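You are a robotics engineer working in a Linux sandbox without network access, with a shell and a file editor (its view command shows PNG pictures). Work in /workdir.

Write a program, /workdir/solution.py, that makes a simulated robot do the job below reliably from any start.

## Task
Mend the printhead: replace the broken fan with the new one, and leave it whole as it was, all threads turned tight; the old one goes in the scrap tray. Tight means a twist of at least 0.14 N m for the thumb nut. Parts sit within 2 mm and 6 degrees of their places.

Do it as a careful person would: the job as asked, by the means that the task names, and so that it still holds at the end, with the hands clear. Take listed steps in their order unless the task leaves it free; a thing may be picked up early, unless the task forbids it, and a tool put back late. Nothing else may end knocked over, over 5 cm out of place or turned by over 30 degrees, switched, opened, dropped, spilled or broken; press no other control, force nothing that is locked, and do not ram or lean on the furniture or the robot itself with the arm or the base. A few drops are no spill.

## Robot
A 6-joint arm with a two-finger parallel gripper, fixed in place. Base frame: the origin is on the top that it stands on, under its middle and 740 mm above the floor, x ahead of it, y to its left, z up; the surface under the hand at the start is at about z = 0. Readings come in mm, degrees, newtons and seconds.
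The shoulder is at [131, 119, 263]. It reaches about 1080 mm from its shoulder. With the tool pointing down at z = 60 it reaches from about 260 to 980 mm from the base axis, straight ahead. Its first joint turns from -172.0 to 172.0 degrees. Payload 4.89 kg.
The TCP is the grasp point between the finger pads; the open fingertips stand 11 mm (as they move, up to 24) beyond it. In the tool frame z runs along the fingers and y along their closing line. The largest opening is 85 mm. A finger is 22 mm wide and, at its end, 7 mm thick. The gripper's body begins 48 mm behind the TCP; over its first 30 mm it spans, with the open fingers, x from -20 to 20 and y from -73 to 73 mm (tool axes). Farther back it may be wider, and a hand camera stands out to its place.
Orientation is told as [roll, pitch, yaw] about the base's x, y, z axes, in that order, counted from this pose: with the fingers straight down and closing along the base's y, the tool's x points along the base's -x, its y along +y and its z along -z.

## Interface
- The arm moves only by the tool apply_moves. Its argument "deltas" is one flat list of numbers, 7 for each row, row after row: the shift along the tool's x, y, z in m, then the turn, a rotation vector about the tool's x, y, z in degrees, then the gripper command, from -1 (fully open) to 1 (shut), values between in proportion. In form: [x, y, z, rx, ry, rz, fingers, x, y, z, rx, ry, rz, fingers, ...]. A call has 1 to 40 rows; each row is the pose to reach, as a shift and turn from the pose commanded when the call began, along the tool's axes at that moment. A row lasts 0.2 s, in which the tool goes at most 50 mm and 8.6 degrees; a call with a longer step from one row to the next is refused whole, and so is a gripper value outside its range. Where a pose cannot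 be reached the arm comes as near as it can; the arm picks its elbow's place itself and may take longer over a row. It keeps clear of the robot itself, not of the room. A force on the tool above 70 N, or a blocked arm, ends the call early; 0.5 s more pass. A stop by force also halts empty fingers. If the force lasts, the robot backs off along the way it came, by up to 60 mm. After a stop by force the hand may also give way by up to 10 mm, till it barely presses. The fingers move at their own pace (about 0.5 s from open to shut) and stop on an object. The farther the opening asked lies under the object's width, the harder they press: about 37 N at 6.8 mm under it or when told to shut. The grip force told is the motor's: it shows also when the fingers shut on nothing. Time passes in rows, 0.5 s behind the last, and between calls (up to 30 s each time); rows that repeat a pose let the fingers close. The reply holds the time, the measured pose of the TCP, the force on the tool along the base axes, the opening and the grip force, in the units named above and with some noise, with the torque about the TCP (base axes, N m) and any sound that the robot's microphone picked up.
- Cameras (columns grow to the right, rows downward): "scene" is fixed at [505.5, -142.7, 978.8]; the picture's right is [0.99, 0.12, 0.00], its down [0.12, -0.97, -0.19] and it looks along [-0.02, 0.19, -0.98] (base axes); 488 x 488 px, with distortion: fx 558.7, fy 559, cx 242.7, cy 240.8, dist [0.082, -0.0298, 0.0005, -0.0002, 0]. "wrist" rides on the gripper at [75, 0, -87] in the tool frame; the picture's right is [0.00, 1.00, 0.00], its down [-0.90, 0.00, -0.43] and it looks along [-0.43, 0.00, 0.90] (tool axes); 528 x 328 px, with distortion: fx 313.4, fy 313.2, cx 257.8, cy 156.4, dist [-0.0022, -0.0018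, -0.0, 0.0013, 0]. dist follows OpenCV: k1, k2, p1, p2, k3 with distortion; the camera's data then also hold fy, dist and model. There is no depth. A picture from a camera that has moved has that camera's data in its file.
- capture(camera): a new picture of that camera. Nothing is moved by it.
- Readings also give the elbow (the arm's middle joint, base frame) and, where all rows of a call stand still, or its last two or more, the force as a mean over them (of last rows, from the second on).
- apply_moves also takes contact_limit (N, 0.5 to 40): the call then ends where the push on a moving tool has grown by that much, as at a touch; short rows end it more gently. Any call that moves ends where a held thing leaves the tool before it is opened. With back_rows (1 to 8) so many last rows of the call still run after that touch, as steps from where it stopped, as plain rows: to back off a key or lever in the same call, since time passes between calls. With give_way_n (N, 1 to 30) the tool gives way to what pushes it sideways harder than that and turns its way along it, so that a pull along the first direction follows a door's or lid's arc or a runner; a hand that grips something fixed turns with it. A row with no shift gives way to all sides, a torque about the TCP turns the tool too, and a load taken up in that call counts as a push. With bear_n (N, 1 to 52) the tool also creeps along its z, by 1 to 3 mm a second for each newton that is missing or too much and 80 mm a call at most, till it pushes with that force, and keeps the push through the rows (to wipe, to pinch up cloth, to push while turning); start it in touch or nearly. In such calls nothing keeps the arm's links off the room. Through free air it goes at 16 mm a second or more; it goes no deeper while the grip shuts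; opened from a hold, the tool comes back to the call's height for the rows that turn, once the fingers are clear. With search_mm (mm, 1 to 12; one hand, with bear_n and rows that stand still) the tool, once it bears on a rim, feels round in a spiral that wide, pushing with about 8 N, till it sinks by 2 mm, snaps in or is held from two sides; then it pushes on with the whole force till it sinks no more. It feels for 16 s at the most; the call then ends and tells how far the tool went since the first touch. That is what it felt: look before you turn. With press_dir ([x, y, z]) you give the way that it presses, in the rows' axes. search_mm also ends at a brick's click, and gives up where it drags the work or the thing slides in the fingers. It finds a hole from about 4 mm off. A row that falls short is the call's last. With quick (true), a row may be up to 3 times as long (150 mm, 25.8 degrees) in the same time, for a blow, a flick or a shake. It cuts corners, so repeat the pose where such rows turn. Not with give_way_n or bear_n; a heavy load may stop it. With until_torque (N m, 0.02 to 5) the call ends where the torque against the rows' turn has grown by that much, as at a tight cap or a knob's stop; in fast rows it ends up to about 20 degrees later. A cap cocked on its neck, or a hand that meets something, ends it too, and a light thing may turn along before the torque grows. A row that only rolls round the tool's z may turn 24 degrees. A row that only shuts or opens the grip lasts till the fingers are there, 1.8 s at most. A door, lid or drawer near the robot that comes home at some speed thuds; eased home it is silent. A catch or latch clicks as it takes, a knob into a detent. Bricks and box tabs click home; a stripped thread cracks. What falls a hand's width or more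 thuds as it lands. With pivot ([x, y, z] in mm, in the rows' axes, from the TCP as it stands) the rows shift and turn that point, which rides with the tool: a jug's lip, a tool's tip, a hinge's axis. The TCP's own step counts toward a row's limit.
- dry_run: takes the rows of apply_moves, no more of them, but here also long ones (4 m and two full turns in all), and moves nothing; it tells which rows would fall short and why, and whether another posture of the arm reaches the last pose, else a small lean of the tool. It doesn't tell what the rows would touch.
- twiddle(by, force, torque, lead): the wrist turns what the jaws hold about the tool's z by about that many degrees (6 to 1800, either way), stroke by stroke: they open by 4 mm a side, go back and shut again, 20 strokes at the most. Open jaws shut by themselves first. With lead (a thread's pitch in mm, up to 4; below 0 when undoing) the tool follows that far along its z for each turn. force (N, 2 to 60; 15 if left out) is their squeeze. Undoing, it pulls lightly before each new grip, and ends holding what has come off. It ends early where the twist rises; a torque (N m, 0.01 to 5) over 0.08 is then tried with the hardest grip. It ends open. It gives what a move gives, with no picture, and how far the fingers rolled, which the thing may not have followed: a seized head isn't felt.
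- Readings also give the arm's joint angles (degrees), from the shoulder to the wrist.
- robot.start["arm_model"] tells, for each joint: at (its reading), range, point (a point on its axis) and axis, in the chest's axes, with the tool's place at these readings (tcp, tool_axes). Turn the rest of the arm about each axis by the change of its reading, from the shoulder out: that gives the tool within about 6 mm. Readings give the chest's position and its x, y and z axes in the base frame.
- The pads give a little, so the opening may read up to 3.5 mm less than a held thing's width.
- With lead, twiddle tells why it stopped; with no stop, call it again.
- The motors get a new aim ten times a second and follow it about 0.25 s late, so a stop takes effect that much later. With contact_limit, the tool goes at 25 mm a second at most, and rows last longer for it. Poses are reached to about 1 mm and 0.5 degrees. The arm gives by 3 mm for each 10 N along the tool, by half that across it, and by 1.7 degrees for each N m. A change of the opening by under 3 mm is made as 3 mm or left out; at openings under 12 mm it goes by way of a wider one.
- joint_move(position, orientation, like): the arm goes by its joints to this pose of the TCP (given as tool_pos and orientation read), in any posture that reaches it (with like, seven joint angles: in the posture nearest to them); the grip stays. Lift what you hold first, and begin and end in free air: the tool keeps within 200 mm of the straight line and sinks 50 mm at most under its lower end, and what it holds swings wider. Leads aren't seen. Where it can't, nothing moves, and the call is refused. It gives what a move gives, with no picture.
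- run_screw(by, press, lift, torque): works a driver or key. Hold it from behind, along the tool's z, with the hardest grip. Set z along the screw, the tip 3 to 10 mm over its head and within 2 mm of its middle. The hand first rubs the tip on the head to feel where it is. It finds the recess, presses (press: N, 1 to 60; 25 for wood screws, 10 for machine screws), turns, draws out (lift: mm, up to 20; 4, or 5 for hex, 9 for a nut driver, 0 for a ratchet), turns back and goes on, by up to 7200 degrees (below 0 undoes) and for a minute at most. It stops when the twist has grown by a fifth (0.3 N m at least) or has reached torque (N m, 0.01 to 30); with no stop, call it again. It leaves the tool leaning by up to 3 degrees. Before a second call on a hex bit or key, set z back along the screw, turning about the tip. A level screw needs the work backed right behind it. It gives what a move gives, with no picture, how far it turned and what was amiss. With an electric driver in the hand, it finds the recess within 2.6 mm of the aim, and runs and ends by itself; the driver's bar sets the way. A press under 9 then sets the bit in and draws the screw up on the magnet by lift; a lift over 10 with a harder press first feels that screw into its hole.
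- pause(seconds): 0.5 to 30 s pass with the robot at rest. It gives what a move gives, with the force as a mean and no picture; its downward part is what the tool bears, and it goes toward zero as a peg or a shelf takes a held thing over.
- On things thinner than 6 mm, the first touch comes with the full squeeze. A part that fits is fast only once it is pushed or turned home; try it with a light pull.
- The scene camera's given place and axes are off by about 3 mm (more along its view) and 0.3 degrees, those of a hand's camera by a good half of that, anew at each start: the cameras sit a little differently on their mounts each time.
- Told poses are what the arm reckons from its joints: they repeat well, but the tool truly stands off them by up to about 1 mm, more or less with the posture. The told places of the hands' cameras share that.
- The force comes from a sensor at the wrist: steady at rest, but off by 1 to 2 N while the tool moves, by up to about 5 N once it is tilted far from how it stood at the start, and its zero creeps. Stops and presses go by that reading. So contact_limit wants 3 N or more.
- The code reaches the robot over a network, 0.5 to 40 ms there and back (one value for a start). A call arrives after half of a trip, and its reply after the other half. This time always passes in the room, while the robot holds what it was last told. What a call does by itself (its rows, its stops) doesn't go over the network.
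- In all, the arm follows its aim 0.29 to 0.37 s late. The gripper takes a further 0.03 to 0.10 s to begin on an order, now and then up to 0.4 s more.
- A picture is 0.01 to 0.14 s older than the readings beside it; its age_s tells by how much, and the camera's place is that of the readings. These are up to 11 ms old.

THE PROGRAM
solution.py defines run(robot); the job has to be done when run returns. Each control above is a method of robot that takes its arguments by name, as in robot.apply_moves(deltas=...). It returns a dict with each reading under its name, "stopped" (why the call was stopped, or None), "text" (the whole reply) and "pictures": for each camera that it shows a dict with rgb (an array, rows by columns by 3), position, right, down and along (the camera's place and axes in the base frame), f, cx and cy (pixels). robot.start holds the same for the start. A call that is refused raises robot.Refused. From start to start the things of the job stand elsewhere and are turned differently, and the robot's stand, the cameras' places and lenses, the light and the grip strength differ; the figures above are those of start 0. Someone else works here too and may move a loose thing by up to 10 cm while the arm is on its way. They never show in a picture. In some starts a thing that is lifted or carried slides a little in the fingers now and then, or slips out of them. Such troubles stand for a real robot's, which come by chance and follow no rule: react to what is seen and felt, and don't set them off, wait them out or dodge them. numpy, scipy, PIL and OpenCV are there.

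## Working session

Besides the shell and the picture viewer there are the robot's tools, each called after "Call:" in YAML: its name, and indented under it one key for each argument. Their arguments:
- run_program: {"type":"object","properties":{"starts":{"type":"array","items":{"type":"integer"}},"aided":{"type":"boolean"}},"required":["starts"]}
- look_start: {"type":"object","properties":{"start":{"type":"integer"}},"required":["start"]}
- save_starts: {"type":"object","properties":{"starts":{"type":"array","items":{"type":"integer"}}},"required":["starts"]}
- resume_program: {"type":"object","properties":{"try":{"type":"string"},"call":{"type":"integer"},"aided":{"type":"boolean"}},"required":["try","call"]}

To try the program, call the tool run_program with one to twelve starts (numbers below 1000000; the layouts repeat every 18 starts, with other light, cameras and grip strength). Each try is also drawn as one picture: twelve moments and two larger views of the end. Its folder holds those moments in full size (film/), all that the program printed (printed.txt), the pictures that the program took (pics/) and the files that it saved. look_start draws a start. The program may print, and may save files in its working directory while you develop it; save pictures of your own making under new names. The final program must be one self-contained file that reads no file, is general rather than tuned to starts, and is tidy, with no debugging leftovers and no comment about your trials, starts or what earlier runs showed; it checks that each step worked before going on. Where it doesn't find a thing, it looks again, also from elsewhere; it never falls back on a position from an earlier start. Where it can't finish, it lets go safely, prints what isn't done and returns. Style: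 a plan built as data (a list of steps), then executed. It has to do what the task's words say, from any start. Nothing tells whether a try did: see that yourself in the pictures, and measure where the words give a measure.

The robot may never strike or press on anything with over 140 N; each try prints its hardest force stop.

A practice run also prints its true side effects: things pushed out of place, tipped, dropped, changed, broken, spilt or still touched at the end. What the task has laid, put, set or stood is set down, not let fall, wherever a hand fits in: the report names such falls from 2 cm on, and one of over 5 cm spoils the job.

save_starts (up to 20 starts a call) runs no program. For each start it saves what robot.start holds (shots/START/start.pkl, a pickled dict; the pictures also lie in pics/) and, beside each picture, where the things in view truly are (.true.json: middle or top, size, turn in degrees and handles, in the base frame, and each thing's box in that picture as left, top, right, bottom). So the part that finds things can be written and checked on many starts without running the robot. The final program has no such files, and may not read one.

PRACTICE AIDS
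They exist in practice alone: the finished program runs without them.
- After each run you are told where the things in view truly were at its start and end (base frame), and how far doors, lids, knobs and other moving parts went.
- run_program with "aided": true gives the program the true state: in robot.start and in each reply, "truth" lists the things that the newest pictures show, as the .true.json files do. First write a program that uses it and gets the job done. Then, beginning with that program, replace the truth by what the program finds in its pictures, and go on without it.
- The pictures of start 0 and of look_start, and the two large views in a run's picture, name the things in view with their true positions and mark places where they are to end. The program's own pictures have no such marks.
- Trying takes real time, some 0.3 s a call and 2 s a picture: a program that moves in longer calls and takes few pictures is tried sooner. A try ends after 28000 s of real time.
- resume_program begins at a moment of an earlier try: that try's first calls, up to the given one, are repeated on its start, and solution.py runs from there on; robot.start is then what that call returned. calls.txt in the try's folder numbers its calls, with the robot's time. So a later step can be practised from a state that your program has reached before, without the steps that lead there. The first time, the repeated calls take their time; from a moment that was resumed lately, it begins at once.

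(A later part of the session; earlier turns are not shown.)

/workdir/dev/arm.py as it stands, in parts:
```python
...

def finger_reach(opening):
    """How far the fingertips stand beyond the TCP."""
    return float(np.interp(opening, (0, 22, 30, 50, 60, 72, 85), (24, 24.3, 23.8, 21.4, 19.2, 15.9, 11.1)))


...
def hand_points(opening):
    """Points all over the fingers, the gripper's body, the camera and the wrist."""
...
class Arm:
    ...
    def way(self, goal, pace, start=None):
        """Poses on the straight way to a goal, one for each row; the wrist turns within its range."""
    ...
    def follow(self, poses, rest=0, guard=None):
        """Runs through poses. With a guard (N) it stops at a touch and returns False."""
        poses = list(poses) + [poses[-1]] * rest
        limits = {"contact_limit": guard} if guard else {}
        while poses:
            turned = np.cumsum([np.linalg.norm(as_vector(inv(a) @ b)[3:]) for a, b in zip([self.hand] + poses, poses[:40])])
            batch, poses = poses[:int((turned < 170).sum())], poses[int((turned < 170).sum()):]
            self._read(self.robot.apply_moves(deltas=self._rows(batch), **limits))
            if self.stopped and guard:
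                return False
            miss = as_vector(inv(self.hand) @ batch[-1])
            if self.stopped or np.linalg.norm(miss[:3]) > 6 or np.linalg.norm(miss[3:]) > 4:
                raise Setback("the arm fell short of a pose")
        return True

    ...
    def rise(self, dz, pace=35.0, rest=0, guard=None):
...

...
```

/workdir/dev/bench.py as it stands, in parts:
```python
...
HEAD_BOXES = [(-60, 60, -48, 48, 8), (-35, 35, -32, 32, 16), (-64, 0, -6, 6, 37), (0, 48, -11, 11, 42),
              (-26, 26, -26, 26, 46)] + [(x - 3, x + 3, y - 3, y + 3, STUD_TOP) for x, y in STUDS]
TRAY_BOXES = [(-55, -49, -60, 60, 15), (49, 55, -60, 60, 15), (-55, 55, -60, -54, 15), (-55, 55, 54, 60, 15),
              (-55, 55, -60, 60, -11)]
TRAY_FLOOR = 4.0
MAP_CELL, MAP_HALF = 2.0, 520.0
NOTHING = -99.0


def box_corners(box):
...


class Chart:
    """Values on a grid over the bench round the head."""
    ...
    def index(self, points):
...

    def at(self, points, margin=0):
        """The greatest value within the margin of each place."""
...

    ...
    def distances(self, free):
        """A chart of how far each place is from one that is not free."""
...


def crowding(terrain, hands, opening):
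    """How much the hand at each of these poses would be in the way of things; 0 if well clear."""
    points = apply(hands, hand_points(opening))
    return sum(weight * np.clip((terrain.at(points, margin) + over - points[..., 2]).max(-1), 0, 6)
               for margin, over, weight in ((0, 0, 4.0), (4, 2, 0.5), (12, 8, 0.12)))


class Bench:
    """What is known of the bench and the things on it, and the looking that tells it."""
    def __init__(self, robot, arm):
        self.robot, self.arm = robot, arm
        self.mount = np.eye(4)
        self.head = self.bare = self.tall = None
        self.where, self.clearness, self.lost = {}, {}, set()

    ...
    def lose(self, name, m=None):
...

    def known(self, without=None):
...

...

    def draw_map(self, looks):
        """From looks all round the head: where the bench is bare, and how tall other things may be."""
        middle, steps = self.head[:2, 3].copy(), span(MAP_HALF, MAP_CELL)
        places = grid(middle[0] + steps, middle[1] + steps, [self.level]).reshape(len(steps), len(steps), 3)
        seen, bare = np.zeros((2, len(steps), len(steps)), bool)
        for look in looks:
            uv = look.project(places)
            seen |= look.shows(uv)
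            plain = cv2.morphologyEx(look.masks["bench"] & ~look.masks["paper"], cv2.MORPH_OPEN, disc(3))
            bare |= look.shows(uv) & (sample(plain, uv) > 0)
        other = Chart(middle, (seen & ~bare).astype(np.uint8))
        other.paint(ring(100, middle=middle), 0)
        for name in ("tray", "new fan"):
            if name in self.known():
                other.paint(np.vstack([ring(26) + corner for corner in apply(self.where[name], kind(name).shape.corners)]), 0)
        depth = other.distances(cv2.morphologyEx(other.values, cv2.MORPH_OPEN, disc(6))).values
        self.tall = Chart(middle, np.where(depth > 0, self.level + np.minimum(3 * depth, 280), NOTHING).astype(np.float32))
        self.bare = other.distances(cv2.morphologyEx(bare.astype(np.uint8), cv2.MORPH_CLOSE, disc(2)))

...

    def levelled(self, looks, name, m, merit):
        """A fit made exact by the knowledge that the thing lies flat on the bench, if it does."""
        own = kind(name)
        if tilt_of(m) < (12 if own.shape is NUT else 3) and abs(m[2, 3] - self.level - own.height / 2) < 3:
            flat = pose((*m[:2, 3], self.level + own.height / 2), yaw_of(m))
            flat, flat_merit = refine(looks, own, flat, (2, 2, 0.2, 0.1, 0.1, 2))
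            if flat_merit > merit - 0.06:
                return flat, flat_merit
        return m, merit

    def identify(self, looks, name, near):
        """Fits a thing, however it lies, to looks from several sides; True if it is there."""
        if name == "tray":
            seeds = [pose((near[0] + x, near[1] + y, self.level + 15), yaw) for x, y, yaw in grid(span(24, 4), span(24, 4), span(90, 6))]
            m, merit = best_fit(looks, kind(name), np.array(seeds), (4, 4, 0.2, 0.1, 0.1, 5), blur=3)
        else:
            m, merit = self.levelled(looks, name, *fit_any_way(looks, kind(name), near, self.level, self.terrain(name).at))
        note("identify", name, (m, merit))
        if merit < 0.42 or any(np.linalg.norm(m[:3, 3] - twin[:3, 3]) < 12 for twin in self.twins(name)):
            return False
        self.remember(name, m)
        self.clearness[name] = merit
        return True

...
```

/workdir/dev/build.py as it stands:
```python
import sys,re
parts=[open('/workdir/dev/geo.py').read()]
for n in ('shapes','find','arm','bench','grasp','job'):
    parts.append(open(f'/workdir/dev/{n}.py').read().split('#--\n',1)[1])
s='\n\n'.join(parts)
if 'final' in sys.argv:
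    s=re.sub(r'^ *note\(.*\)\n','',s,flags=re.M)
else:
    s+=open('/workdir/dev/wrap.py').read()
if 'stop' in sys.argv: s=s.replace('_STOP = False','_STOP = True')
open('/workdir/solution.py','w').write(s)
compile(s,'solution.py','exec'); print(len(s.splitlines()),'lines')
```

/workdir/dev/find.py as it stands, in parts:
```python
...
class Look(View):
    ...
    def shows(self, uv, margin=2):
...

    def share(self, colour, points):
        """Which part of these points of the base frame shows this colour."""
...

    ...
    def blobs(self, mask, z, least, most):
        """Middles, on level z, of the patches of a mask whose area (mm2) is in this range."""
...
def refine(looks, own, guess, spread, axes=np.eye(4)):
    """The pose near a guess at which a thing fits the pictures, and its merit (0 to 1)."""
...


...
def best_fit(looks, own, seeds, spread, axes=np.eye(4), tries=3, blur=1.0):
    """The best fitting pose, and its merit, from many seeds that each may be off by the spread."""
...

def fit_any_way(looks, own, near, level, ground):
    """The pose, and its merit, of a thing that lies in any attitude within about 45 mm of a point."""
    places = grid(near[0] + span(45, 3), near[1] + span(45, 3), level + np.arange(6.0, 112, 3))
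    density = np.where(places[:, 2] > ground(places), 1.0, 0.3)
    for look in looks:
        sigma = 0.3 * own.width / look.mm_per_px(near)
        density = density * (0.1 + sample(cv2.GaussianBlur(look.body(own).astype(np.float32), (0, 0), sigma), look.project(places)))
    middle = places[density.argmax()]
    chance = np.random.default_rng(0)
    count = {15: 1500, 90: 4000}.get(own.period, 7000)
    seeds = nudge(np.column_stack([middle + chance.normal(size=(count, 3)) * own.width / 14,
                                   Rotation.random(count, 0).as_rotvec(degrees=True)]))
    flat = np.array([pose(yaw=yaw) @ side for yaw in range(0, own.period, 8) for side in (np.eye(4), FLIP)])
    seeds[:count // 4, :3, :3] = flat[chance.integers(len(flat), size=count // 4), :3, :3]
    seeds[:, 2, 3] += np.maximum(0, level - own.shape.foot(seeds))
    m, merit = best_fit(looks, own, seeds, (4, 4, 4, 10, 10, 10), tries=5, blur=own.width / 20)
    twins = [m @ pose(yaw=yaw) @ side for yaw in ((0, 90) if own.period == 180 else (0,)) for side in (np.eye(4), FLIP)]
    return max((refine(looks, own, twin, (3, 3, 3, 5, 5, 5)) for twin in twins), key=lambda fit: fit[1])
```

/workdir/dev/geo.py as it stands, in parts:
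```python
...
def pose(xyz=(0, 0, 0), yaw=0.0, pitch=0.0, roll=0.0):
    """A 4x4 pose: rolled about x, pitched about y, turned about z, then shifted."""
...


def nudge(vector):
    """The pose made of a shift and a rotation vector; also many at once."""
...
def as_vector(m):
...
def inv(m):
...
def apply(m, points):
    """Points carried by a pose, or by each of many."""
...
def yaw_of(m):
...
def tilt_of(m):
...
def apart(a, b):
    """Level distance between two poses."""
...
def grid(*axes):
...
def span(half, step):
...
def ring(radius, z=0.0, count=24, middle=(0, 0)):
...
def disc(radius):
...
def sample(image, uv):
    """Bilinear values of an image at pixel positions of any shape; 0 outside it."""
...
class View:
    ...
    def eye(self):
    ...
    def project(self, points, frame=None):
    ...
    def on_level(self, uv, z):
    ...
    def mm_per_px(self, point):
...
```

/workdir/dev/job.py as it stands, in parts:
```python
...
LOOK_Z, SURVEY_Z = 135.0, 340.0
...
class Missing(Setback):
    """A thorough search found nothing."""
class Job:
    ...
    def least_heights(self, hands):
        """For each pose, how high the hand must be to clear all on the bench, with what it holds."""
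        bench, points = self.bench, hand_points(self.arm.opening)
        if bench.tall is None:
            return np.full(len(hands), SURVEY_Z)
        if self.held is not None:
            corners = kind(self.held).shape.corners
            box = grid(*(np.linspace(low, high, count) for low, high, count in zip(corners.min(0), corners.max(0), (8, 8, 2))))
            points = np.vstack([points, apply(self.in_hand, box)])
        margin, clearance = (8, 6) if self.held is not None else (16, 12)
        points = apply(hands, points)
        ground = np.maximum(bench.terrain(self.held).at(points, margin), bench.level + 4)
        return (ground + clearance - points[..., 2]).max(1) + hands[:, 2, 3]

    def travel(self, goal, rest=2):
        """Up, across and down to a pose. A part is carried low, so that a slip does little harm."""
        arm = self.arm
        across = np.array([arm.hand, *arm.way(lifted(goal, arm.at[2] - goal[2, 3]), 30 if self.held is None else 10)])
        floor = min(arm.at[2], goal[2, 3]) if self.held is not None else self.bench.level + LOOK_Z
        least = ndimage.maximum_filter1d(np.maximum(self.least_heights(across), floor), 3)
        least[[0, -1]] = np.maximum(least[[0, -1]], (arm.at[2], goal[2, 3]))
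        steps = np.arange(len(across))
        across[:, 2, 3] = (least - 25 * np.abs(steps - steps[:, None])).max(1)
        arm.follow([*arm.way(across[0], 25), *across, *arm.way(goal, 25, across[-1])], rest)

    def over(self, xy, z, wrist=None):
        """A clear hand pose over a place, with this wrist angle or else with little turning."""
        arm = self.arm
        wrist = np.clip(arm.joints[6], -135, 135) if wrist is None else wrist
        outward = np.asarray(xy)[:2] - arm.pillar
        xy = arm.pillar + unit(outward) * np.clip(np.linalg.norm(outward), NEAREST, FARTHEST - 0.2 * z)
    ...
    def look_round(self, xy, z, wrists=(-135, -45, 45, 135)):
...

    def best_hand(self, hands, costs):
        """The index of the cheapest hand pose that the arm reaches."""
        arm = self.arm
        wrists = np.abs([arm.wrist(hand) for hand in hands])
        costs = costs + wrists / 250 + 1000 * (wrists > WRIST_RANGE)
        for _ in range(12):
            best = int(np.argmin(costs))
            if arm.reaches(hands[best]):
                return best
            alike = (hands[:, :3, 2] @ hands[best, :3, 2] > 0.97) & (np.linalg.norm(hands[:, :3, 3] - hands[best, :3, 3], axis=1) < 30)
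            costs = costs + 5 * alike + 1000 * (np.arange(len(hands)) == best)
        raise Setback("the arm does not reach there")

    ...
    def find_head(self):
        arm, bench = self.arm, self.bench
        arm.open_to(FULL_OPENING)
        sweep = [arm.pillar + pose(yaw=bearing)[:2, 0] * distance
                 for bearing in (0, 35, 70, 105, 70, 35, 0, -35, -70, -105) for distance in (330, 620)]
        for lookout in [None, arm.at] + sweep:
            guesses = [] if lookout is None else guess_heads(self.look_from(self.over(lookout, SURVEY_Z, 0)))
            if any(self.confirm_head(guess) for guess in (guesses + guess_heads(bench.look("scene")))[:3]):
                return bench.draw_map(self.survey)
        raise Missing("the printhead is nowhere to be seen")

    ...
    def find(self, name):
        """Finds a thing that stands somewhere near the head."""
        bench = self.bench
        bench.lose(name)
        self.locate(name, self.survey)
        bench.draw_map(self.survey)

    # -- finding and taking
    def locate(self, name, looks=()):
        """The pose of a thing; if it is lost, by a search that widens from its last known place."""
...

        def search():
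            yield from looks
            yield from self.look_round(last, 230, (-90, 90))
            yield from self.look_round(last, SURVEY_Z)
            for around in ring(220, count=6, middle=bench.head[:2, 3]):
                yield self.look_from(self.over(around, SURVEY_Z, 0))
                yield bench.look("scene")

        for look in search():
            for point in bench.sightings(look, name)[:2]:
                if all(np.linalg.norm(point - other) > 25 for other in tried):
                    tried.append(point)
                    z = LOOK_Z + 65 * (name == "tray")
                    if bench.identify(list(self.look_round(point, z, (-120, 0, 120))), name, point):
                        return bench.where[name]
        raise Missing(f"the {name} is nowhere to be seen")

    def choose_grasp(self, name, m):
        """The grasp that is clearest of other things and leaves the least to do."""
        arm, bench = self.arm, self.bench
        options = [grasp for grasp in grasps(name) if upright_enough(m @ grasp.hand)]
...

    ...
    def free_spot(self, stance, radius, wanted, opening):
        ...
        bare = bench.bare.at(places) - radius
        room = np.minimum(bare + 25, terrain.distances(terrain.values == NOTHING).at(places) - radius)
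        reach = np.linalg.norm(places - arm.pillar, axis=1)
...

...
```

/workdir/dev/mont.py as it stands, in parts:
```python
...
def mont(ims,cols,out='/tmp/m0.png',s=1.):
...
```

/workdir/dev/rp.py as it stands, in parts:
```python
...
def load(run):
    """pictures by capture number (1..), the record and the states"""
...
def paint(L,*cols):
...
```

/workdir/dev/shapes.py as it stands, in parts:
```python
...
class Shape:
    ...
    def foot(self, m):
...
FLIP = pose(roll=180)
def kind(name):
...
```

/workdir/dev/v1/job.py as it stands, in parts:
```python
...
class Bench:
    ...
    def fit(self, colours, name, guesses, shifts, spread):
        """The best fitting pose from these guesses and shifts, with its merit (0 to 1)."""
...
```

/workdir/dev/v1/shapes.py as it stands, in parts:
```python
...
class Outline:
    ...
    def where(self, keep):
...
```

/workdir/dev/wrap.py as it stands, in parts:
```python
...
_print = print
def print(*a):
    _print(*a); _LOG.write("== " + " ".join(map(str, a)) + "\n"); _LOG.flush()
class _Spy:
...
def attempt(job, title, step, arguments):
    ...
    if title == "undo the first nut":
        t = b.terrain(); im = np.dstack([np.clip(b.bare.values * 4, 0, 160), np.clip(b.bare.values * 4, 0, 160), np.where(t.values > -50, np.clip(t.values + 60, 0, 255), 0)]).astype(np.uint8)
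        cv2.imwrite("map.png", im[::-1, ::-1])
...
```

```bash
cd /workdir; python3 - <<'E'
import re
def sub(f,a,b,n=1):
    s=open(f).read(); assert s.count(a)>=1,(f,a); open(f,'w').write(s.replace(a,b) if n==0 else s.replace(a,b,n))
def between(f,a,b,new):
    s=open(f).read(); i=s.index(a); j=s.index(b,i) if b else len(s); open(f,'w').write(s[:i]+new+s[j:])
open('dev/ed.py','w').write('''
def sub(f,a,b,n=1):
    f='/workdir/dev/'+f+'.py'; s=open(f).read(); assert s.count(a)>=1,(f,a); open(f,'w').write(s.replace(a,b) if n==0 else s.replace(a,b,n))
def between(f,a,b,new):
    f='/workdir/dev/'+f+'.py'; s=open(f).read(); i=s.index(a); j=s.index(b,i) if b else len(s); open(f,'w').write(s[:i]+new+s[j:])
''')
E
cat > dev/p1.py <<'E'
from ed import *
between('find','def fit_any_way',None,'''def fit_any_way(looks, own, near, ground):
    """The pose, and its merit, of a thing that lies in any attitude within about 45 mm of a point."""
    level = ground.values.min()
    places = grid(near[0] + span(45, 3), near[1] + span(45, 3), level + np.arange(6.0, 112, 3))
    density = np.where((places[:, 2] > ground.at(places)) & (places[:, 2] < ground.at(places, 24) + 0.6 * own.width), 1.0, 0.3)
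    for look in looks:
        sigma = 0.3 * own.width / look.mm_per_px(near)
        density = density * (0.1 + sample(cv2.GaussianBlur(look.body(own).astype(np.float32), (0, 0), sigma), look.project(places)))
    middle = places[density.argmax()]
    chance = np.random.default_rng(0)
    count = {15: 1500, 90: 5000}.get(own.period, 8000)
    seeds = nudge(np.column_stack([middle + chance.normal(size=(count, 3)) * own.width / np.array([14, 14, 9]),
                                   Rotation.random(count, 0).as_rotvec(degrees=True)]))
    flat = np.array([pose(yaw=yaw) @ side for yaw in range(0, own.period, 6) for side in (np.eye(4), FLIP)])
    seeds[:count // 3, :3, :3] = flat[chance.integers(len(flat), size=count // 3), :3, :3]
    corners = apply(seeds[::2], own.shape.corners)
    seeds[::2, 2, 3] -= (corners[..., 2] - ground.at(corners)).min(1)
    seeds[:, 2, 3] += np.maximum(0, level - own.shape.foot(seeds))
    m, merit = best_fit(looks, own, seeds, (4, 4, 4, 10, 10, 10), tries=5, blur=own.width / 20)
    twins = [m @ pose(yaw=yaw) @ side for yaw in ((0, 90) if own.period == 180 else (0,)) for side in (np.eye(4), FLIP)]
    return max((refine(looks, own, twin, (3, 3, 3, 5, 5, 5)) for twin in twins), key=lambda fit: fit[1])
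''')
between('bench','    def draw_map','    def levelled','''    def extend_map(self, looks):
        """Notes where the bench shows bare. All else is taken to be the taller the wider it is."""
        if self.seen_bare is None:
            self.seen_bare = Chart(self.head[:2, 3].copy(), np.zeros((len(MAP_STEPS),) * 2, np.uint8))
        middle, seen_bare = self.seen_bare.middle, self.seen_bare.values
        places = grid(middle[0] + MAP_STEPS, middle[1] + MAP_STEPS, [self.level]).reshape(*seen_bare.shape, 3)
        for look in looks:
            uv = look.project(places)
            plain = cv2.morphologyEx(look.masks["bench"] & ~look.masks["paper"], cv2.MORPH_OPEN, disc(3))
            seen_bare |= look.shows(uv) & (sample(plain, uv) > 0) & (np.linalg.norm(places - look.eye, axis=2) < 1.7 * look.eye[2])
        other = Chart(middle, 1 - seen_bare)
        other.paint(ring(100, middle=middle), 0)
        for name, m in self.known().items():
            other.paint(np.vstack([ring(26) + corner for corner in apply(m, kind(name).shape.corners)]), 0)
        self.cleared = np.minimum(self.cleared, other.values)
        depth = other.distances(cv2.morphologyEx(self.cleared, cv2.MORPH_OPEN, disc(6))).values
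        self.tall = Chart(middle, (self.level + np.minimum(3 * depth, TALLEST)).astype(np.float32))
        for bump in self.bumps:
            self.tall.paint(ring(70, middle=bump), max(bump[2], self.tall.at(bump, 70)))
        self.bare = other.distances(cv2.morphologyEx(seen_bare, cv2.MORPH_CLOSE, disc(2)))

    def ground(self, without=None):
        """A chart of the heights of the bench and of the known things on it."""
        lumps = [apply(self.head, box_corners(box)) for box in HEAD_BOXES]
        for name, m in self.known(without).items():
            lumps += [apply(m, lump) for lump in (map(box_corners, TRAY_BOXES) if name == "tray" else kind(name).shape.lumps)]
        chart = Chart(self.tall.middle, np.full_like(self.tall.values, self.level))
        for lump in sorted(lumps, key=lambda lump: lump[:, 2].max()):
            chart.paint(lump, lump[:, 2].max())
        return chart

    def terrain(self, without=None):
        """A chart of the heights of all that stands on the bench, known or not."""
        return Chart(self.tall.middle, np.maximum(self.ground(without).values, self.tall.values))

    # -- finding things

    def twins(self, name):
        return [m for other, m in self.known(name).items() if kind(other) is kind(name)]

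    def sightings(self, looks, name):
        """Rough places of a thing in pictures from several sides, the likeliest first."""
        own, ground, ranked = kind(name), self.ground(name), []
        bodies = [look.body(own) for look in looks]
        heights = self.level + np.arange(own.height / 2, 105, 8)
        patch = np.vstack([ring(own.width / 4, count=8), np.zeros(3)])
        for look, body in zip(looks, bodies):
            found = look.blobs(body, heights[0], *own.area)
            found += look.blobs(look.masks[own.label], heights[0], 60, 700) if own.label else []
            for point in found:
                points = np.array([look.on_level(look.project(point), z) for z in heights])
                points = points[points[:, 2] < ground.at(points, 24) + own.height / 2 + 4]
                votes, shown = 0.0, 1.0
                for other, mask in zip(looks, bodies):
                    uv = other.project(points[:, None] + patch)
                    votes, shown = votes + (sample(mask, uv) * other.shows(uv)).mean(1), shown + other.shows(uv).mean(1)
                point = points[np.argmax(votes / shown)]
                label = look.share(own.label, point + ring(4, own.height / 2)) if own.label else 0
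                doubt = (np.linalg.norm(point[:2] - self.where[name][:2, 3]) / 150 + self.tall.at(point) / 120
                         - 4 * np.max(votes / shown) - 2 * min(1, 2 * label))
                if (look.share("paper", point[None]) < 0.5 and np.linalg.norm(point[:2] - self.head[:2, 3]) < MAP_HALF - 60
                        and all(np.linalg.norm(point - twin[:3, 3]) > 14 for twin in self.twins(name))):
                    ranked.append((doubt, point))
        return [point for _, point in sorted(ranked, key=lambda entry: entry[0])]

''')
sub('bench','''MAP_CELL, MAP_HALF = 2.0, 520.0
NOTHING = -99.0
''','''MAP_CELL, MAP_HALF = 2.0, 520.0
MAP_STEPS = span(MAP_HALF, MAP_CELL)
TALLEST = 280.0
''')
sub('bench','''        self.head = self.bare = self.tall = None
''','''        self.head = self.seen_bare = self.bare = self.tall = None
        self.cleared, self.bumps = np.ones((len(MAP_STEPS),) * 2, np.uint8), []
''')
sub('bench','near, self.level, self.terrain(name).at))','near, self.ground(name)))')
sub('bench','if merit < 0.42 or','if merit < 0.48 or')
sub('job','return bench.draw_map(self.survey)','return bench.extend_map(self.survey)')
sub('job','''        self.locate(name, self.survey)
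        bench.draw_map(self.survey)
''','''        self.locate(name, self.survey)
''')
between('job','        def search():','    def choose_grasp','''        def search():
            yield looks
            yield self.scan(last, 230)
            yield self.scan(last, SURVEY_Z, (-135, -45, 45, 135))
            for around in ring(200, count=6, middle=bench.head[:2, 3]):
                yield self.scan(around, SURVEY_Z) + [bench.look("scene")]

        for views in search():
            points = bench.sightings(views, name)
            for _ in range(3):
                points = [point for point in points if all(np.linalg.norm(point - other) > 25 for other in tried)]
                if points:
                    tried.append(points[0])
                    if bench.identify(self.scan(points[0], LOOK_Z + 65 * (name == "tray")), name, points[0]):
                        bench.extend_map([])
                        return bench.where[name]
        raise Missing(f"the {name} is nowhere to be seen")

''')
sub('job','''    def best_hand(''','''    def scan(self, xy, z, wrists=(-120, 0, 120)):
        """Looks at a place from several sides, and adds what they show to the map."""
        looks = []
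        for look in self.look_round(xy, z, wrists):
            self.bench.extend_map([look])
            looks.append(look)
        return looks

    def best_hand(''')
sub('job','''        ground = np.maximum(bench.terrain(self.held).at(points, margin), bench.level + 4)
''','''        ground = np.maximum(bench.terrain(self.held).at(points, margin), bench.level + 4)
''')
sub('job','terrain.distances(terrain.values == NOTHING)','terrain.distances(terrain.values < bench.level + 1)')
sub('job','''        arm.follow([*arm.way(across[0], 25), *across, *arm.way(goal, 25, across[-1])], rest)
''','''        try:
            arm.follow([*arm.way(across[0], 25), *across, *arm.way(goal, 25, across[-1])], rest)
        except Bump:
            self.bench.bumps.append(arm.at)
            arm.rise(30)
            raise
''')
sub('arm','''def finger_reach''','''class Bump(Setback):
    """The hand ran into something."""


def finger_reach''')
sub('arm','''            miss = as_vector(inv(self.hand) @ batch[-1])
''','''            if "force" in self.stopped:
                raise Bump("the hand met something on its way")
            miss = as_vector(inv(self.hand) @ batch[-1])
''')
# the bench itself is no obstacle for the fingers' clearance
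sub('bench','''    points = apply(hands, hand_points(opening))
    return sum(weight * np.clip((terrain.at(points, margin) + over - points[..., 2]).max(-1), 0, 6)
               for margin, over, weight in ((0, 0, 4.0), (4, 2, 0.5), (12, 8, 0.12)))
''','''    points, level, total = apply(hands, hand_points(opening)), terrain.values.min(), 0
    for margin, over, weight in ((0, 0, 4.0), (4, 2, 0.5), (12, 8, 0.12)):
        tops = terrain.at(points, margin)
        total += weight * np.clip(np.where(tops > level + 1, tops + over - points[..., 2], 0).max(-1), 0, 6)
    return total
''')
sub('bench','''        for bump in self.bumps:
            self.tall.paint(ring(70, middle=bump), max(bump[2], self.tall.at(bump, 70)))
''','')
sub('bench','''        return Chart(self.tall.middle, np.maximum(self.ground(without).values, self.tall.values))
''','''        bumps = Chart(self.tall.middle, np.full_like(self.tall.values, self.level))
        for bump in self.bumps:
            bumps.paint(ring(60, middle=bump), bump[2])
        return Chart(bumps.middle, np.maximum.reduce([self.ground(without).values, self.tall.values, bumps.values]))
''')
sub('bench','''        self.tall = Chart(middle, (self.level + np.minimum(3 * depth, TALLEST)).astype(np.float32))
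''','''        self.tall = Chart(middle, np.where(depth > 0, self.level + np.minimum(3 * depth, TALLEST), -TALLEST).astype(np.float32))
''')
sub('bench','self.tall.at(point) / 120','max(0, self.tall.at(point)) / 120')
sub('wrap','np.where(t.values > -50,','np.where(t.values > b.level + 1,')
E
python3 dev/p1.py; cat > dev/a.py <<'E'
from rp import *
import time,bench as B
B.note=lambda *a:None
class A: pass
ims=[]
for run in ('014_start1','014_start2','014_start3','014_start7'):
    fs,rec,st=load(run); s=st['find the scrap tray']
    b=Bench(None,None); b.head=s['head']; b.mount=s['mount']; b.where=dict(s['where'])
    looks=[look(fs,rec,n,b.mount) for n in (2,3,4,5)]
    t=time.time(); b.extend_map(looks); print(run,time.time()-t)
    for name in ('tray','new fan'):
        b.lose(name); print(name,np.array(b.sightings(looks,name)[:5]).round().tolist())
    t=b.terrain(); ims.append(np.dstack([np.clip(t.values,0,255),np.clip(b.bare.values * 4, 0, 160), np.clip(b.bare.values * 4, 0, 160)]).astype(np.uint8)[::-1,::-1])
    if run=='014_start1':
        looks=[look(fs,rec,n,b.mount) for n in (13,14,15)]; t=time.time()
        m,me=fit_any_way(looks,kind('new fan'),np.array([372,279,7.]),b.ground()); print(m[:3,3],yaw_of(m),tilt_of(m),me,time.time()-t)
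mont(ims,4,s=.7)
E
python3 dev/a.py
```

```text
014_start1 0.09160971641540527
tray [[628.0, 157.0, 14.0], [629.0, 163.0, 14.0]]
new fan [[370.0, 279.0, 7.0], [372.0, 279.0, 7.0], [374.0, 279.0, 7.0], [366.0, 272.0, 7.0], [372.0, 282.0, 7.0]]
[373.22 279.46   7.38] 56.635164697006886 0.3536119986511648 0.8471670746803284 1.2897355556488037
014_start2 0.08043670654296875
tray [[164.0, -681.0, 15.0], [169.0, -681.0, 15.0]]
new fan [[65.0, -515.0, 7.0], [64.0, -516.0, 7.0], [65.0, -517.0, 7.0], [60.0, -517.0, 7.0], [61.0, -518.0, 7.0]]
014_start3 0.08752918243408203
tray [[107.0, 588.0, 15.0], [113.0, 583.0, 15.0]]
new fan [[304.0, 670.0, 7.0], [307.0, 670.0, 7.0], [304.0, 673.0, 7.0], [304.0, 675.0, 7.0], [305.0, 674.0, 7.0]]
014_start7 0.08642864227294922
tray [[675.0, -399.0, 14.0], [665.0, -407.0, 14.0]]
new fan [[548.0, -328.0, 7.0], [549.0, -328.0, 7.0], [550.0, -329.0, 7.0], [549.0, -333.0, 7.0], [546.0, -334.0, 7.0]]
```

View /tmp/m0.png

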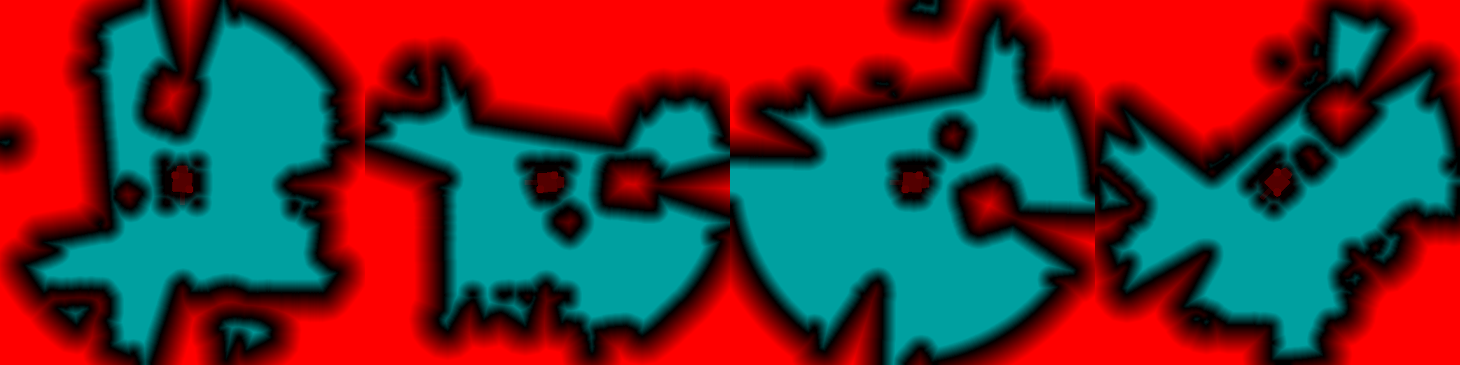

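```bash
cd /workdir; cat > dev/p1.py <<'E'
from ed import *
sub('job','''        floor = min(arm.at[2], goal[2, 3]) if self.held is not None else self.bench.level + LOOK_Z
''','''        floor = max(min(arm.at[2], goal[2, 3]), self.bench.level + LOOK_Z * (self.held is None))
''')
sub('job','''                    if bench.identify(self.scan(points[0], LOOK_Z + 65 * (name == "tray")), name, points[0]):
''','''                    high = name == "tray" or apart(pose(points[0]), bench.head) > 280
                    if bench.identify(self.scan(points[0], LOOK_Z + 65 * high), name, points[0]):
''')
sub('bench','''        other = Chart(middle, 1 - seen_bare)
        other.paint(ring(100, middle=middle), 0)
        for name, m in self.known().items():
            other.paint(np.vstack([ring(26) + corner for corner in apply(m, kind(name).shape.corners)]), 0)
        self.cleared = np.minimum(self.cleared, other.values)
        depth = other.distances(cv2.morphologyEx(self.cleared, cv2.MORPH_OPEN, disc(6))).values
''','''        self.explained.paint(ring(100, middle=middle), 1)
        for name, m in self.known().items():
            self.explained.paint(np.vstack([ring(26) + corner for corner in apply(m, kind(name).shape.corners)]), 1)
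        patches = cv2.connectedComponents(seen_bare | self.explained.values)[1]
        other = (patches != patches[len(patches) // 2, len(patches) // 2]).astype(np.uint8)
        depth = self.explained.distances(cv2.morphologyEx(other, cv2.MORPH_OPEN, disc(6))).values
''')
sub('bench','''        self.bare = other.distances(cv2.morphologyEx(seen_bare, cv2.MORPH_CLOSE, disc(2)))
''','''        self.bare = self.explained.distances(cv2.morphologyEx(seen_bare & ~other, cv2.MORPH_CLOSE, disc(2)))
''')
sub('bench','''            self.seen_bare = Chart(self.head[:2, 3].copy(), np.zeros((len(MAP_STEPS),) * 2, np.uint8))
''','''            self.seen_bare, self.explained = (Chart(self.head[:2, 3].copy(), np.zeros((len(MAP_STEPS),) * 2, np.uint8))
                                              for _ in range(2))
''')
sub('bench','''        self.head = self.seen_bare = self.bare = self.tall = None
        self.cleared, self.bumps = np.ones((len(MAP_STEPS),) * 2, np.uint8), []
''','''        self.head = self.seen_bare = self.explained = self.bare = self.tall = None
        self.bumps = []
''')
sub('wrap','''    _print(*a); _LOG''','''    (_print(*a) if not a[0].startswith("done") or "inspect" in a[0] else None); _LOG''')
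E
python3 dev/p1.py; python3 dev/a.py | head -4; python3 dev/build.py
```

```text
014_start1 0.10462427139282227
tray [[628.0, 157.0, 14.0], [629.0, 163.0, 14.0]]
new fan [[370.0, 279.0, 7.0], [372.0, 279.0, 7.0], [374.0, 279.0, 7.0], [366.0, 272.0, 7.0], [372.0, 282.0, 7.0]]
[373.22 279.46   7.38] 56.635164697006886 0.3536119986511648 0.8471670746803284 1.3279929161071777
1592 lines
```

Call:
run_program:
  starts: [0,2,4,5,6,8,9,10]
  aided: true

```text
start 0: the program ran to its end; ended at 993 s after 306 calls; force stops 1, the hardest at 70 N; side effects: none; picture: runs/015_start0/film.png
truly, at the start (base frame, mm): new fan middle [582.0, 179.0, 8.0], turned -107.0 degrees; fan duct middle [470.0, 130.0, 68.0], turned 0.0 degrees; fan guard middle [460.0, 130.0, 79.0], turned 0.0 degrees; thumb nut middle [480.0, 150.0, 91.0], turned 0.0 degrees; thumb nut middle [440.0, 110.0, 91.0], turned 0.0 degrees; broken fan middle [460.0, 130.0, 54.0], turned 0.0 degrees; scrap tray top [644.0, 32.0, 4.0], turned 138.0 degrees; scrap tray middle [644.0, 32.0, 15.0], turned 138.0 degrees
truly, at the end (base frame, mm): new fan middle [460.0, 130.0, 53.0], turned -90.0 degrees; fan duct middle [469.0, 130.0, 68.0], turned 1.0 degrees; fan guard middle [460.0, 130.0, 79.0], turned 0.0 degrees; thumb nut middle [480.0, 150.0, 91.0], turned 18.0 degrees; thumb nut middle [440.0, 110.0, 91.0], turned 86.0 degrees; broken fan middle [645.0, 31.0, 12.0], turned -42.0 degrees; scrap tray top [644.0, 32.0, 4.0], turned 138.0 degrees; leaflet middle [384.0, 369.0, 133.0], turned 9.0 degrees; scrap tray middle [644.0, 32.0, 15.0], turned 138.0 degrees
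take the duct off: the part slipped out of the fingers
done: inspect the printhead

start 2: the program ran to its end; ended at 501 s after 440 calls; force stops 0; side effects: head duct is still touched; picture: runs/015_start2/film.png
truly, at the start (base frame, mm): new fan middle [64.0, -517.0, 8.0], turned -40.0 degrees; fan duct middle [180.0, -469.0, 68.0], turned -90.0 degrees; fan guard middle [180.0, -460.0, 79.0], turned -90.0 degrees; thumb nut middle [200.0, -480.0, 91.0], turned -90.0 degrees; thumb nut middle [160.0, -440.0, 91.0], turned -90.0 degrees; broken fan middle [180.0, -460.0, 54.0], turned -90.0 degrees; scrap tray top [166.0, -688.0, 4.0], turned -6.0 degrees; scrap tray middle [166.0, -688.0, 15.0], turned -6.0 degrees; leaflet middle [414.0, -479.0, 133.0], turned -99.0 degrees
truly, at the end (base frame, mm): new fan middle [64.0, -517.0, 8.0], turned -40.0 degrees; fan duct middle [180.0, -469.0, 101.0], turned -90.0 degrees; fan guard middle [181.0, -330.0, 5.0], turned -90.0 degrees; thumb nut middle [210.0, -570.0, 8.0], turned 58.0 degrees; thumb nut middle [90.0, -450.0, 8.0], turned 27.0 degrees; broken fan middle [180.0, -460.0, 54.0], turned -90.0 degrees; scrap tray top [166.0, -688.0, 4.0], turned -6.0 degrees; leaflet middle [414.0, -479.0, 133.0], turned -99.0 degrees; scrap tray middle [166.0, -688.0, 15.0], turned -6.0 degrees
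take the duct off: the arm does not reach there
take the duct off: the arm does not reach there
take the duct off: the arm does not reach there
take the duct off: the arm does not reach there
take the duct off: the arm does not reach there
take the duct off: the arm does not reach there
take the duct off: the arm does not reach there
take the duct off: the arm does not reach there
take the duct off: the arm does not reach there
take the duct off: the arm does not reach there
take the duct off: the arm does not reach there
take the duct off: the arm does not reach there
take the duct off: the arm does not reach there
take the duct off: the arm does not reach there
Not done: take the duct off; put the broken fan in the scrap tray; fit the new fan; fit the duct; fit the guard; tighten the first nut; tighten the second nut; inspect the printhead
withdraw the hand: the arm does not reach there
withdraw the hand: the arm does not reach there
withdraw the hand: the arm does not reach there
withdraw the hand: the arm does not reach there
withdraw the hand: the arm does not reach there
withdraw the hand: the arm does not reach there
withdraw the hand: the arm does not reach there
withdraw the hand: the arm does not reach there
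withdraw the hand: the arm does not reach there
withdraw the hand: the arm does not reach there
withdraw the hand: the arm does not reach there
withdraw the hand: the arm does not reach there
withdraw the hand: the arm does not reach there
withdraw the hand: the arm does not reach there

start 4: the program ran to its end; ended at 1056 s after 331 calls; force stops 0; side effects: none; picture: runs/015_start4/film.png
truly, at the start (base frame, mm): new fan middle [641.0, 158.0, 8.0], turned -104.0 degrees; fan duct middle [520.0, 80.0, 68.0], turned 0.0 degrees; fan guard middle [510.0, 80.0, 79.0], turned 0.0 degrees; thumb nut middle [530.0, 100.0, 91.0], turned 0.0 degrees; thumb nut middle [490.0, 60.0, 91.0], turned 0.0 degrees; broken fan middle [510.0, 80.0, 54.0], turned 0.0 degrees; scrap tray top [722.0, 31.0, 4.0], turned 171.0 degrees
truly, at the end (base frame, mm): new fan middle [510.0, 80.0, 53.0], turned -90.0 degrees; fan duct middle [520.0, 80.0, 68.0], turned 0.0 degrees; fan guard middle [510.0, 80.0, 79.0], turned 0.0 degrees; thumb nut middle [530.0, 100.0, 91.0], turned 92.0 degrees; thumb nut middle [490.0, 60.0, 91.0], turned 93.0 degrees; broken fan middle [723.0, 31.0, 12.0], turned -10.0 degrees; scrap tray top [722.0, 31.0, 4.0], turned 171.0 degrees; leaflet middle [500.0, 333.0, 133.0], turned -1.0 degrees; scrap tray middle [722.0, 31.0, 15.0], turned 171.0 degrees
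tighten the second nut: nut 2 does not find its stud
done: inspect the printhead

start 5: the program ran to its end; ended at 1835 s after 1164 calls; force stops 0; side effects: none; picture: runs/015_start5/film.png
truly, at the start (base frame, mm): new fan middle [165.0, -540.0, 8.0], turned -83.0 degrees; fan duct middle [180.0, -420.0, 68.0], turned -90.0 degrees; fan guard middle [180.0, -410.0, 79.0], turned -90.0 degrees; thumb nut middle [200.0, -430.0, 91.0], turned -90.0 degrees; thumb nut middle [160.0, -390.0, 91.0], turned -90.0 degrees; broken fan middle [180.0, -410.0, 54.0], turned -90.0 degrees; scrap tray top [185.0, -670.0, 4.0], turned -90.0 degrees; leaflet middle [479.0, -449.0, 133.0], turned -84.0 degrees; scrap tray middle [185.0, -670.0, 15.0], turned -90.0 degrees
truly, at the end (base frame, mm): new fan middle [180.0, -410.0, 53.0], turned -90.0 degrees; fan duct middle [180.0, -420.0, 68.0], turned -90.0 degrees; fan guard middle [180.0, -410.0, 79.0], turned -90.0 degrees; thumb nut middle [200.0, -430.0, 91.0], turned 21.0 degrees; thumb nut middle [160.0, -390.0, 91.0], turned 94.0 degrees; broken fan middle [185.0, -671.0, 12.0], turned -90.0 degrees; scrap tray top [185.0, -670.0, 4.0], turned -90.0 degrees; leaflet middle [479.0, -449.0, 133.0], turned -84.0 degrees; scrap tray middle [185.0, -670.0, 15.0], turned -90.0 degrees
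tighten the second nut: the part slipped out of the fingers
tighten the second nut: the nut 2 does not get upright
tighten the second nut: the nut 2 does not get upright
tighten the second nut: the nut 2 does not get upright
tighten the second nut: the nut 2 does not get upright
tighten the second nut: the nut 2 does not get upright
tighten the second nut: the nut 2 does not get upright
tighten the second nut: the nut 2 does not get upright
tighten the second nut: the nut 2 does not get upright
tighten the second nut: the arm fell short of a pose
done: inspect the printhead

start 6: the program ran to its end; ended at 1011 s after 294 calls; force stops 0; side effects: none; picture: runs/015_start6/film.png
truly, at the start (base frame, mm): new fan middle [467.0, -314.0, 8.0], turned 53.0 degrees; fan duct middle [353.0, -311.0, 68.0], turned -45.0 degrees; fan guard middle [346.0, -304.0, 79.0], turned -45.0 degrees; thumb nut middle [375.0, -304.0, 91.0], turned -45.0 degrees; thumb nut middle [318.0, -304.0, 91.0], turned -45.0 degrees; broken fan middle [346.0, -304.0, 54.0], turned -45.0 degrees; scrap tray top [433.0, -455.0, 4.0], turned 69.0 degrees; leaflet middle [603.0, -144.0, 133.0], turned -37.0 degrees
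truly, at the end (base frame, mm): new fan middle [346.0, -305.0, 53.0], turned 45.0 degrees; fan duct middle [353.0, -311.0, 68.0], turned -45.0 degrees; fan guard middle [346.0, -305.0, 79.0], turned -45.0 degrees; thumb nut middle [375.0, -304.0, 91.0], turned 41.0 degrees; thumb nut middle [318.0, -304.0, 91.0], turned 38.0 degrees; broken fan middle [433.0, -455.0, 12.0], turned -111.0 degrees; scrap tray top [433.0, -455.0, 4.0], turned 69.0 degrees; scrap tray middle [433.0, -455.0, 15.0], turned 69.0 degrees; leaflet middle [603.0, -144.0, 133.0], turned -37.0 degrees
tighten the first nut: the nut 1 is not where it was
done: inspect the printhead

start 8: the program ran to its end; ended at 963 s after 256 calls; force stops 0; side effects: none; picture: runs/015_start8/film.png
truly, at the start (base frame, mm): new fan middle [634.0, 139.0, 8.0], turned -128.0 degrees; fan duct middle [520.0, 80.0, 68.0], turned 0.0 degrees; fan guard middle [510.0, 80.0, 79.0], turned 0.0 degrees; thumb nut middle [530.0, 100.0, 91.0], turned 0.0 degrees; thumb nut middle [490.0, 60.0, 91.0], turned 0.0 degrees; broken fan middle [510.0, 80.0, 54.0], turned 0.0 degrees; scrap tray top [770.0, 85.0, 4.0], turned 0.0 degrees
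truly, at the end (base frame, mm): new fan middle [510.0, 80.0, 53.0], turned -90.0 degrees; fan duct middle [520.0, 80.0, 68.0], turned 0.0 degrees; fan guard middle [510.0, 80.0, 79.0], turned 0.0 degrees; thumb nut middle [530.0, 100.0, 91.0], turned 114.0 degrees; thumb nut middle [490.0, 60.0, 91.0], turned 97.0 degrees; broken fan middle [771.0, 85.0, 12.0], turned 0.0 degrees; scrap tray top [770.0, 85.0, 4.0], turned 0.0 degrees; leaflet middle [600.0, 383.0, 133.0], turned 5.0 degrees; scrap tray middle [770.0, 85.0, 15.0], turned 0.0 degrees
fit the guard: the guard is not where it was
done: inspect the printhead

start 9: the program ran to its end; ended at 988 s after 270 calls; force stops 0; side effects: none; picture: runs/015_start9/film.png
truly, at the start (base frame, mm): new fan middle [547.0, -369.0, 8.0], turned -9.0 degrees; fan duct middle [424.0, -311.0, 68.0], turned -45.0 degrees; fan guard middle [417.0, -304.0, 79.0], turned -45.0 degrees; thumb nut middle [445.0, -304.0, 91.0], turned -45.0 degrees; thumb nut middle [389.0, -304.0, 91.0], turned -45.0 degrees; broken fan middle [417.0, -304.0, 54.0], turned -45.0 degrees; scrap tray top [605.0, -484.0, 4.0], turned -45.0 degrees; scrap tray middle [605.0, -484.0, 15.0], turned -45.0 degrees
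truly, at the end (base frame, mm): new fan middle [417.0, -304.0, 53.0], turned -45.0 degrees; fan duct middle [424.0, -311.0, 68.0], turned -45.0 degrees; fan guard middle [417.0, -304.0, 79.0], turned -45.0 degrees; thumb nut middle [445.0, -304.0, 91.0], turned 44.0 degrees; thumb nut middle [389.0, -304.0, 91.0], turned 17.0 degrees; broken fan middle [605.0, -485.0, 12.0], turned -45.0 degrees; scrap tray top [605.0, -484.0, 4.0], turned -45.0 degrees; leaflet middle [586.0, -76.0, 133.0], turned -40.0 degrees; scrap tray middle [605.0, -484.0, 15.0], turned -45.0 degrees
undo the second nut: the part slipped out of the fingers
done: inspect the printhead

start 10: the program ran to its end; ended at 966 s after 287 calls; force stops 0; side effects: none; picture: runs/015_start10/film.png
truly, at the start (base frame, mm): new fan middle [197.0, 811.0, 8.0], turned 66.0 degrees; fan duct middle [180.0, 680.0, 68.0], turned -90.0 degrees; fan guard middle [180.0, 690.0, 79.0], turned -90.0 degrees; thumb nut middle [200.0, 670.0, 91.0], turned -90.0 degrees; thumb nut middle [160.0, 710.0, 91.0], turned -90.0 degrees; broken fan middle [180.0, 690.0, 54.0], turned -90.0 degrees; scrap tray top [185.0, 430.0, 4.0], turned -90.0 degrees
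truly, at the end (base frame, mm): new fan middle [180.0, 690.0, 53.0], turned 90.0 degrees; fan duct middle [180.0, 681.0, 68.0], turned -90.0 degrees; fan guard middle [180.0, 690.0, 79.0], turned -90.0 degrees; thumb nut middle [200.0, 670.0, 91.0], turned -16.0 degrees; thumb nut middle [160.0, 710.0, 91.0], turned 127.0 degrees; broken fan middle [184.0, 430.0, 12.0], turned -90.0 degrees; scrap tray top [185.0, 430.0, 4.0], turned -90.0 degrees; scrap tray middle [185.0, 430.0, 15.0], turned -90.0 degrees; leaflet middle [496.0, 594.0, 133.0], turned -82.0 degrees
done: inspect the printhead
```

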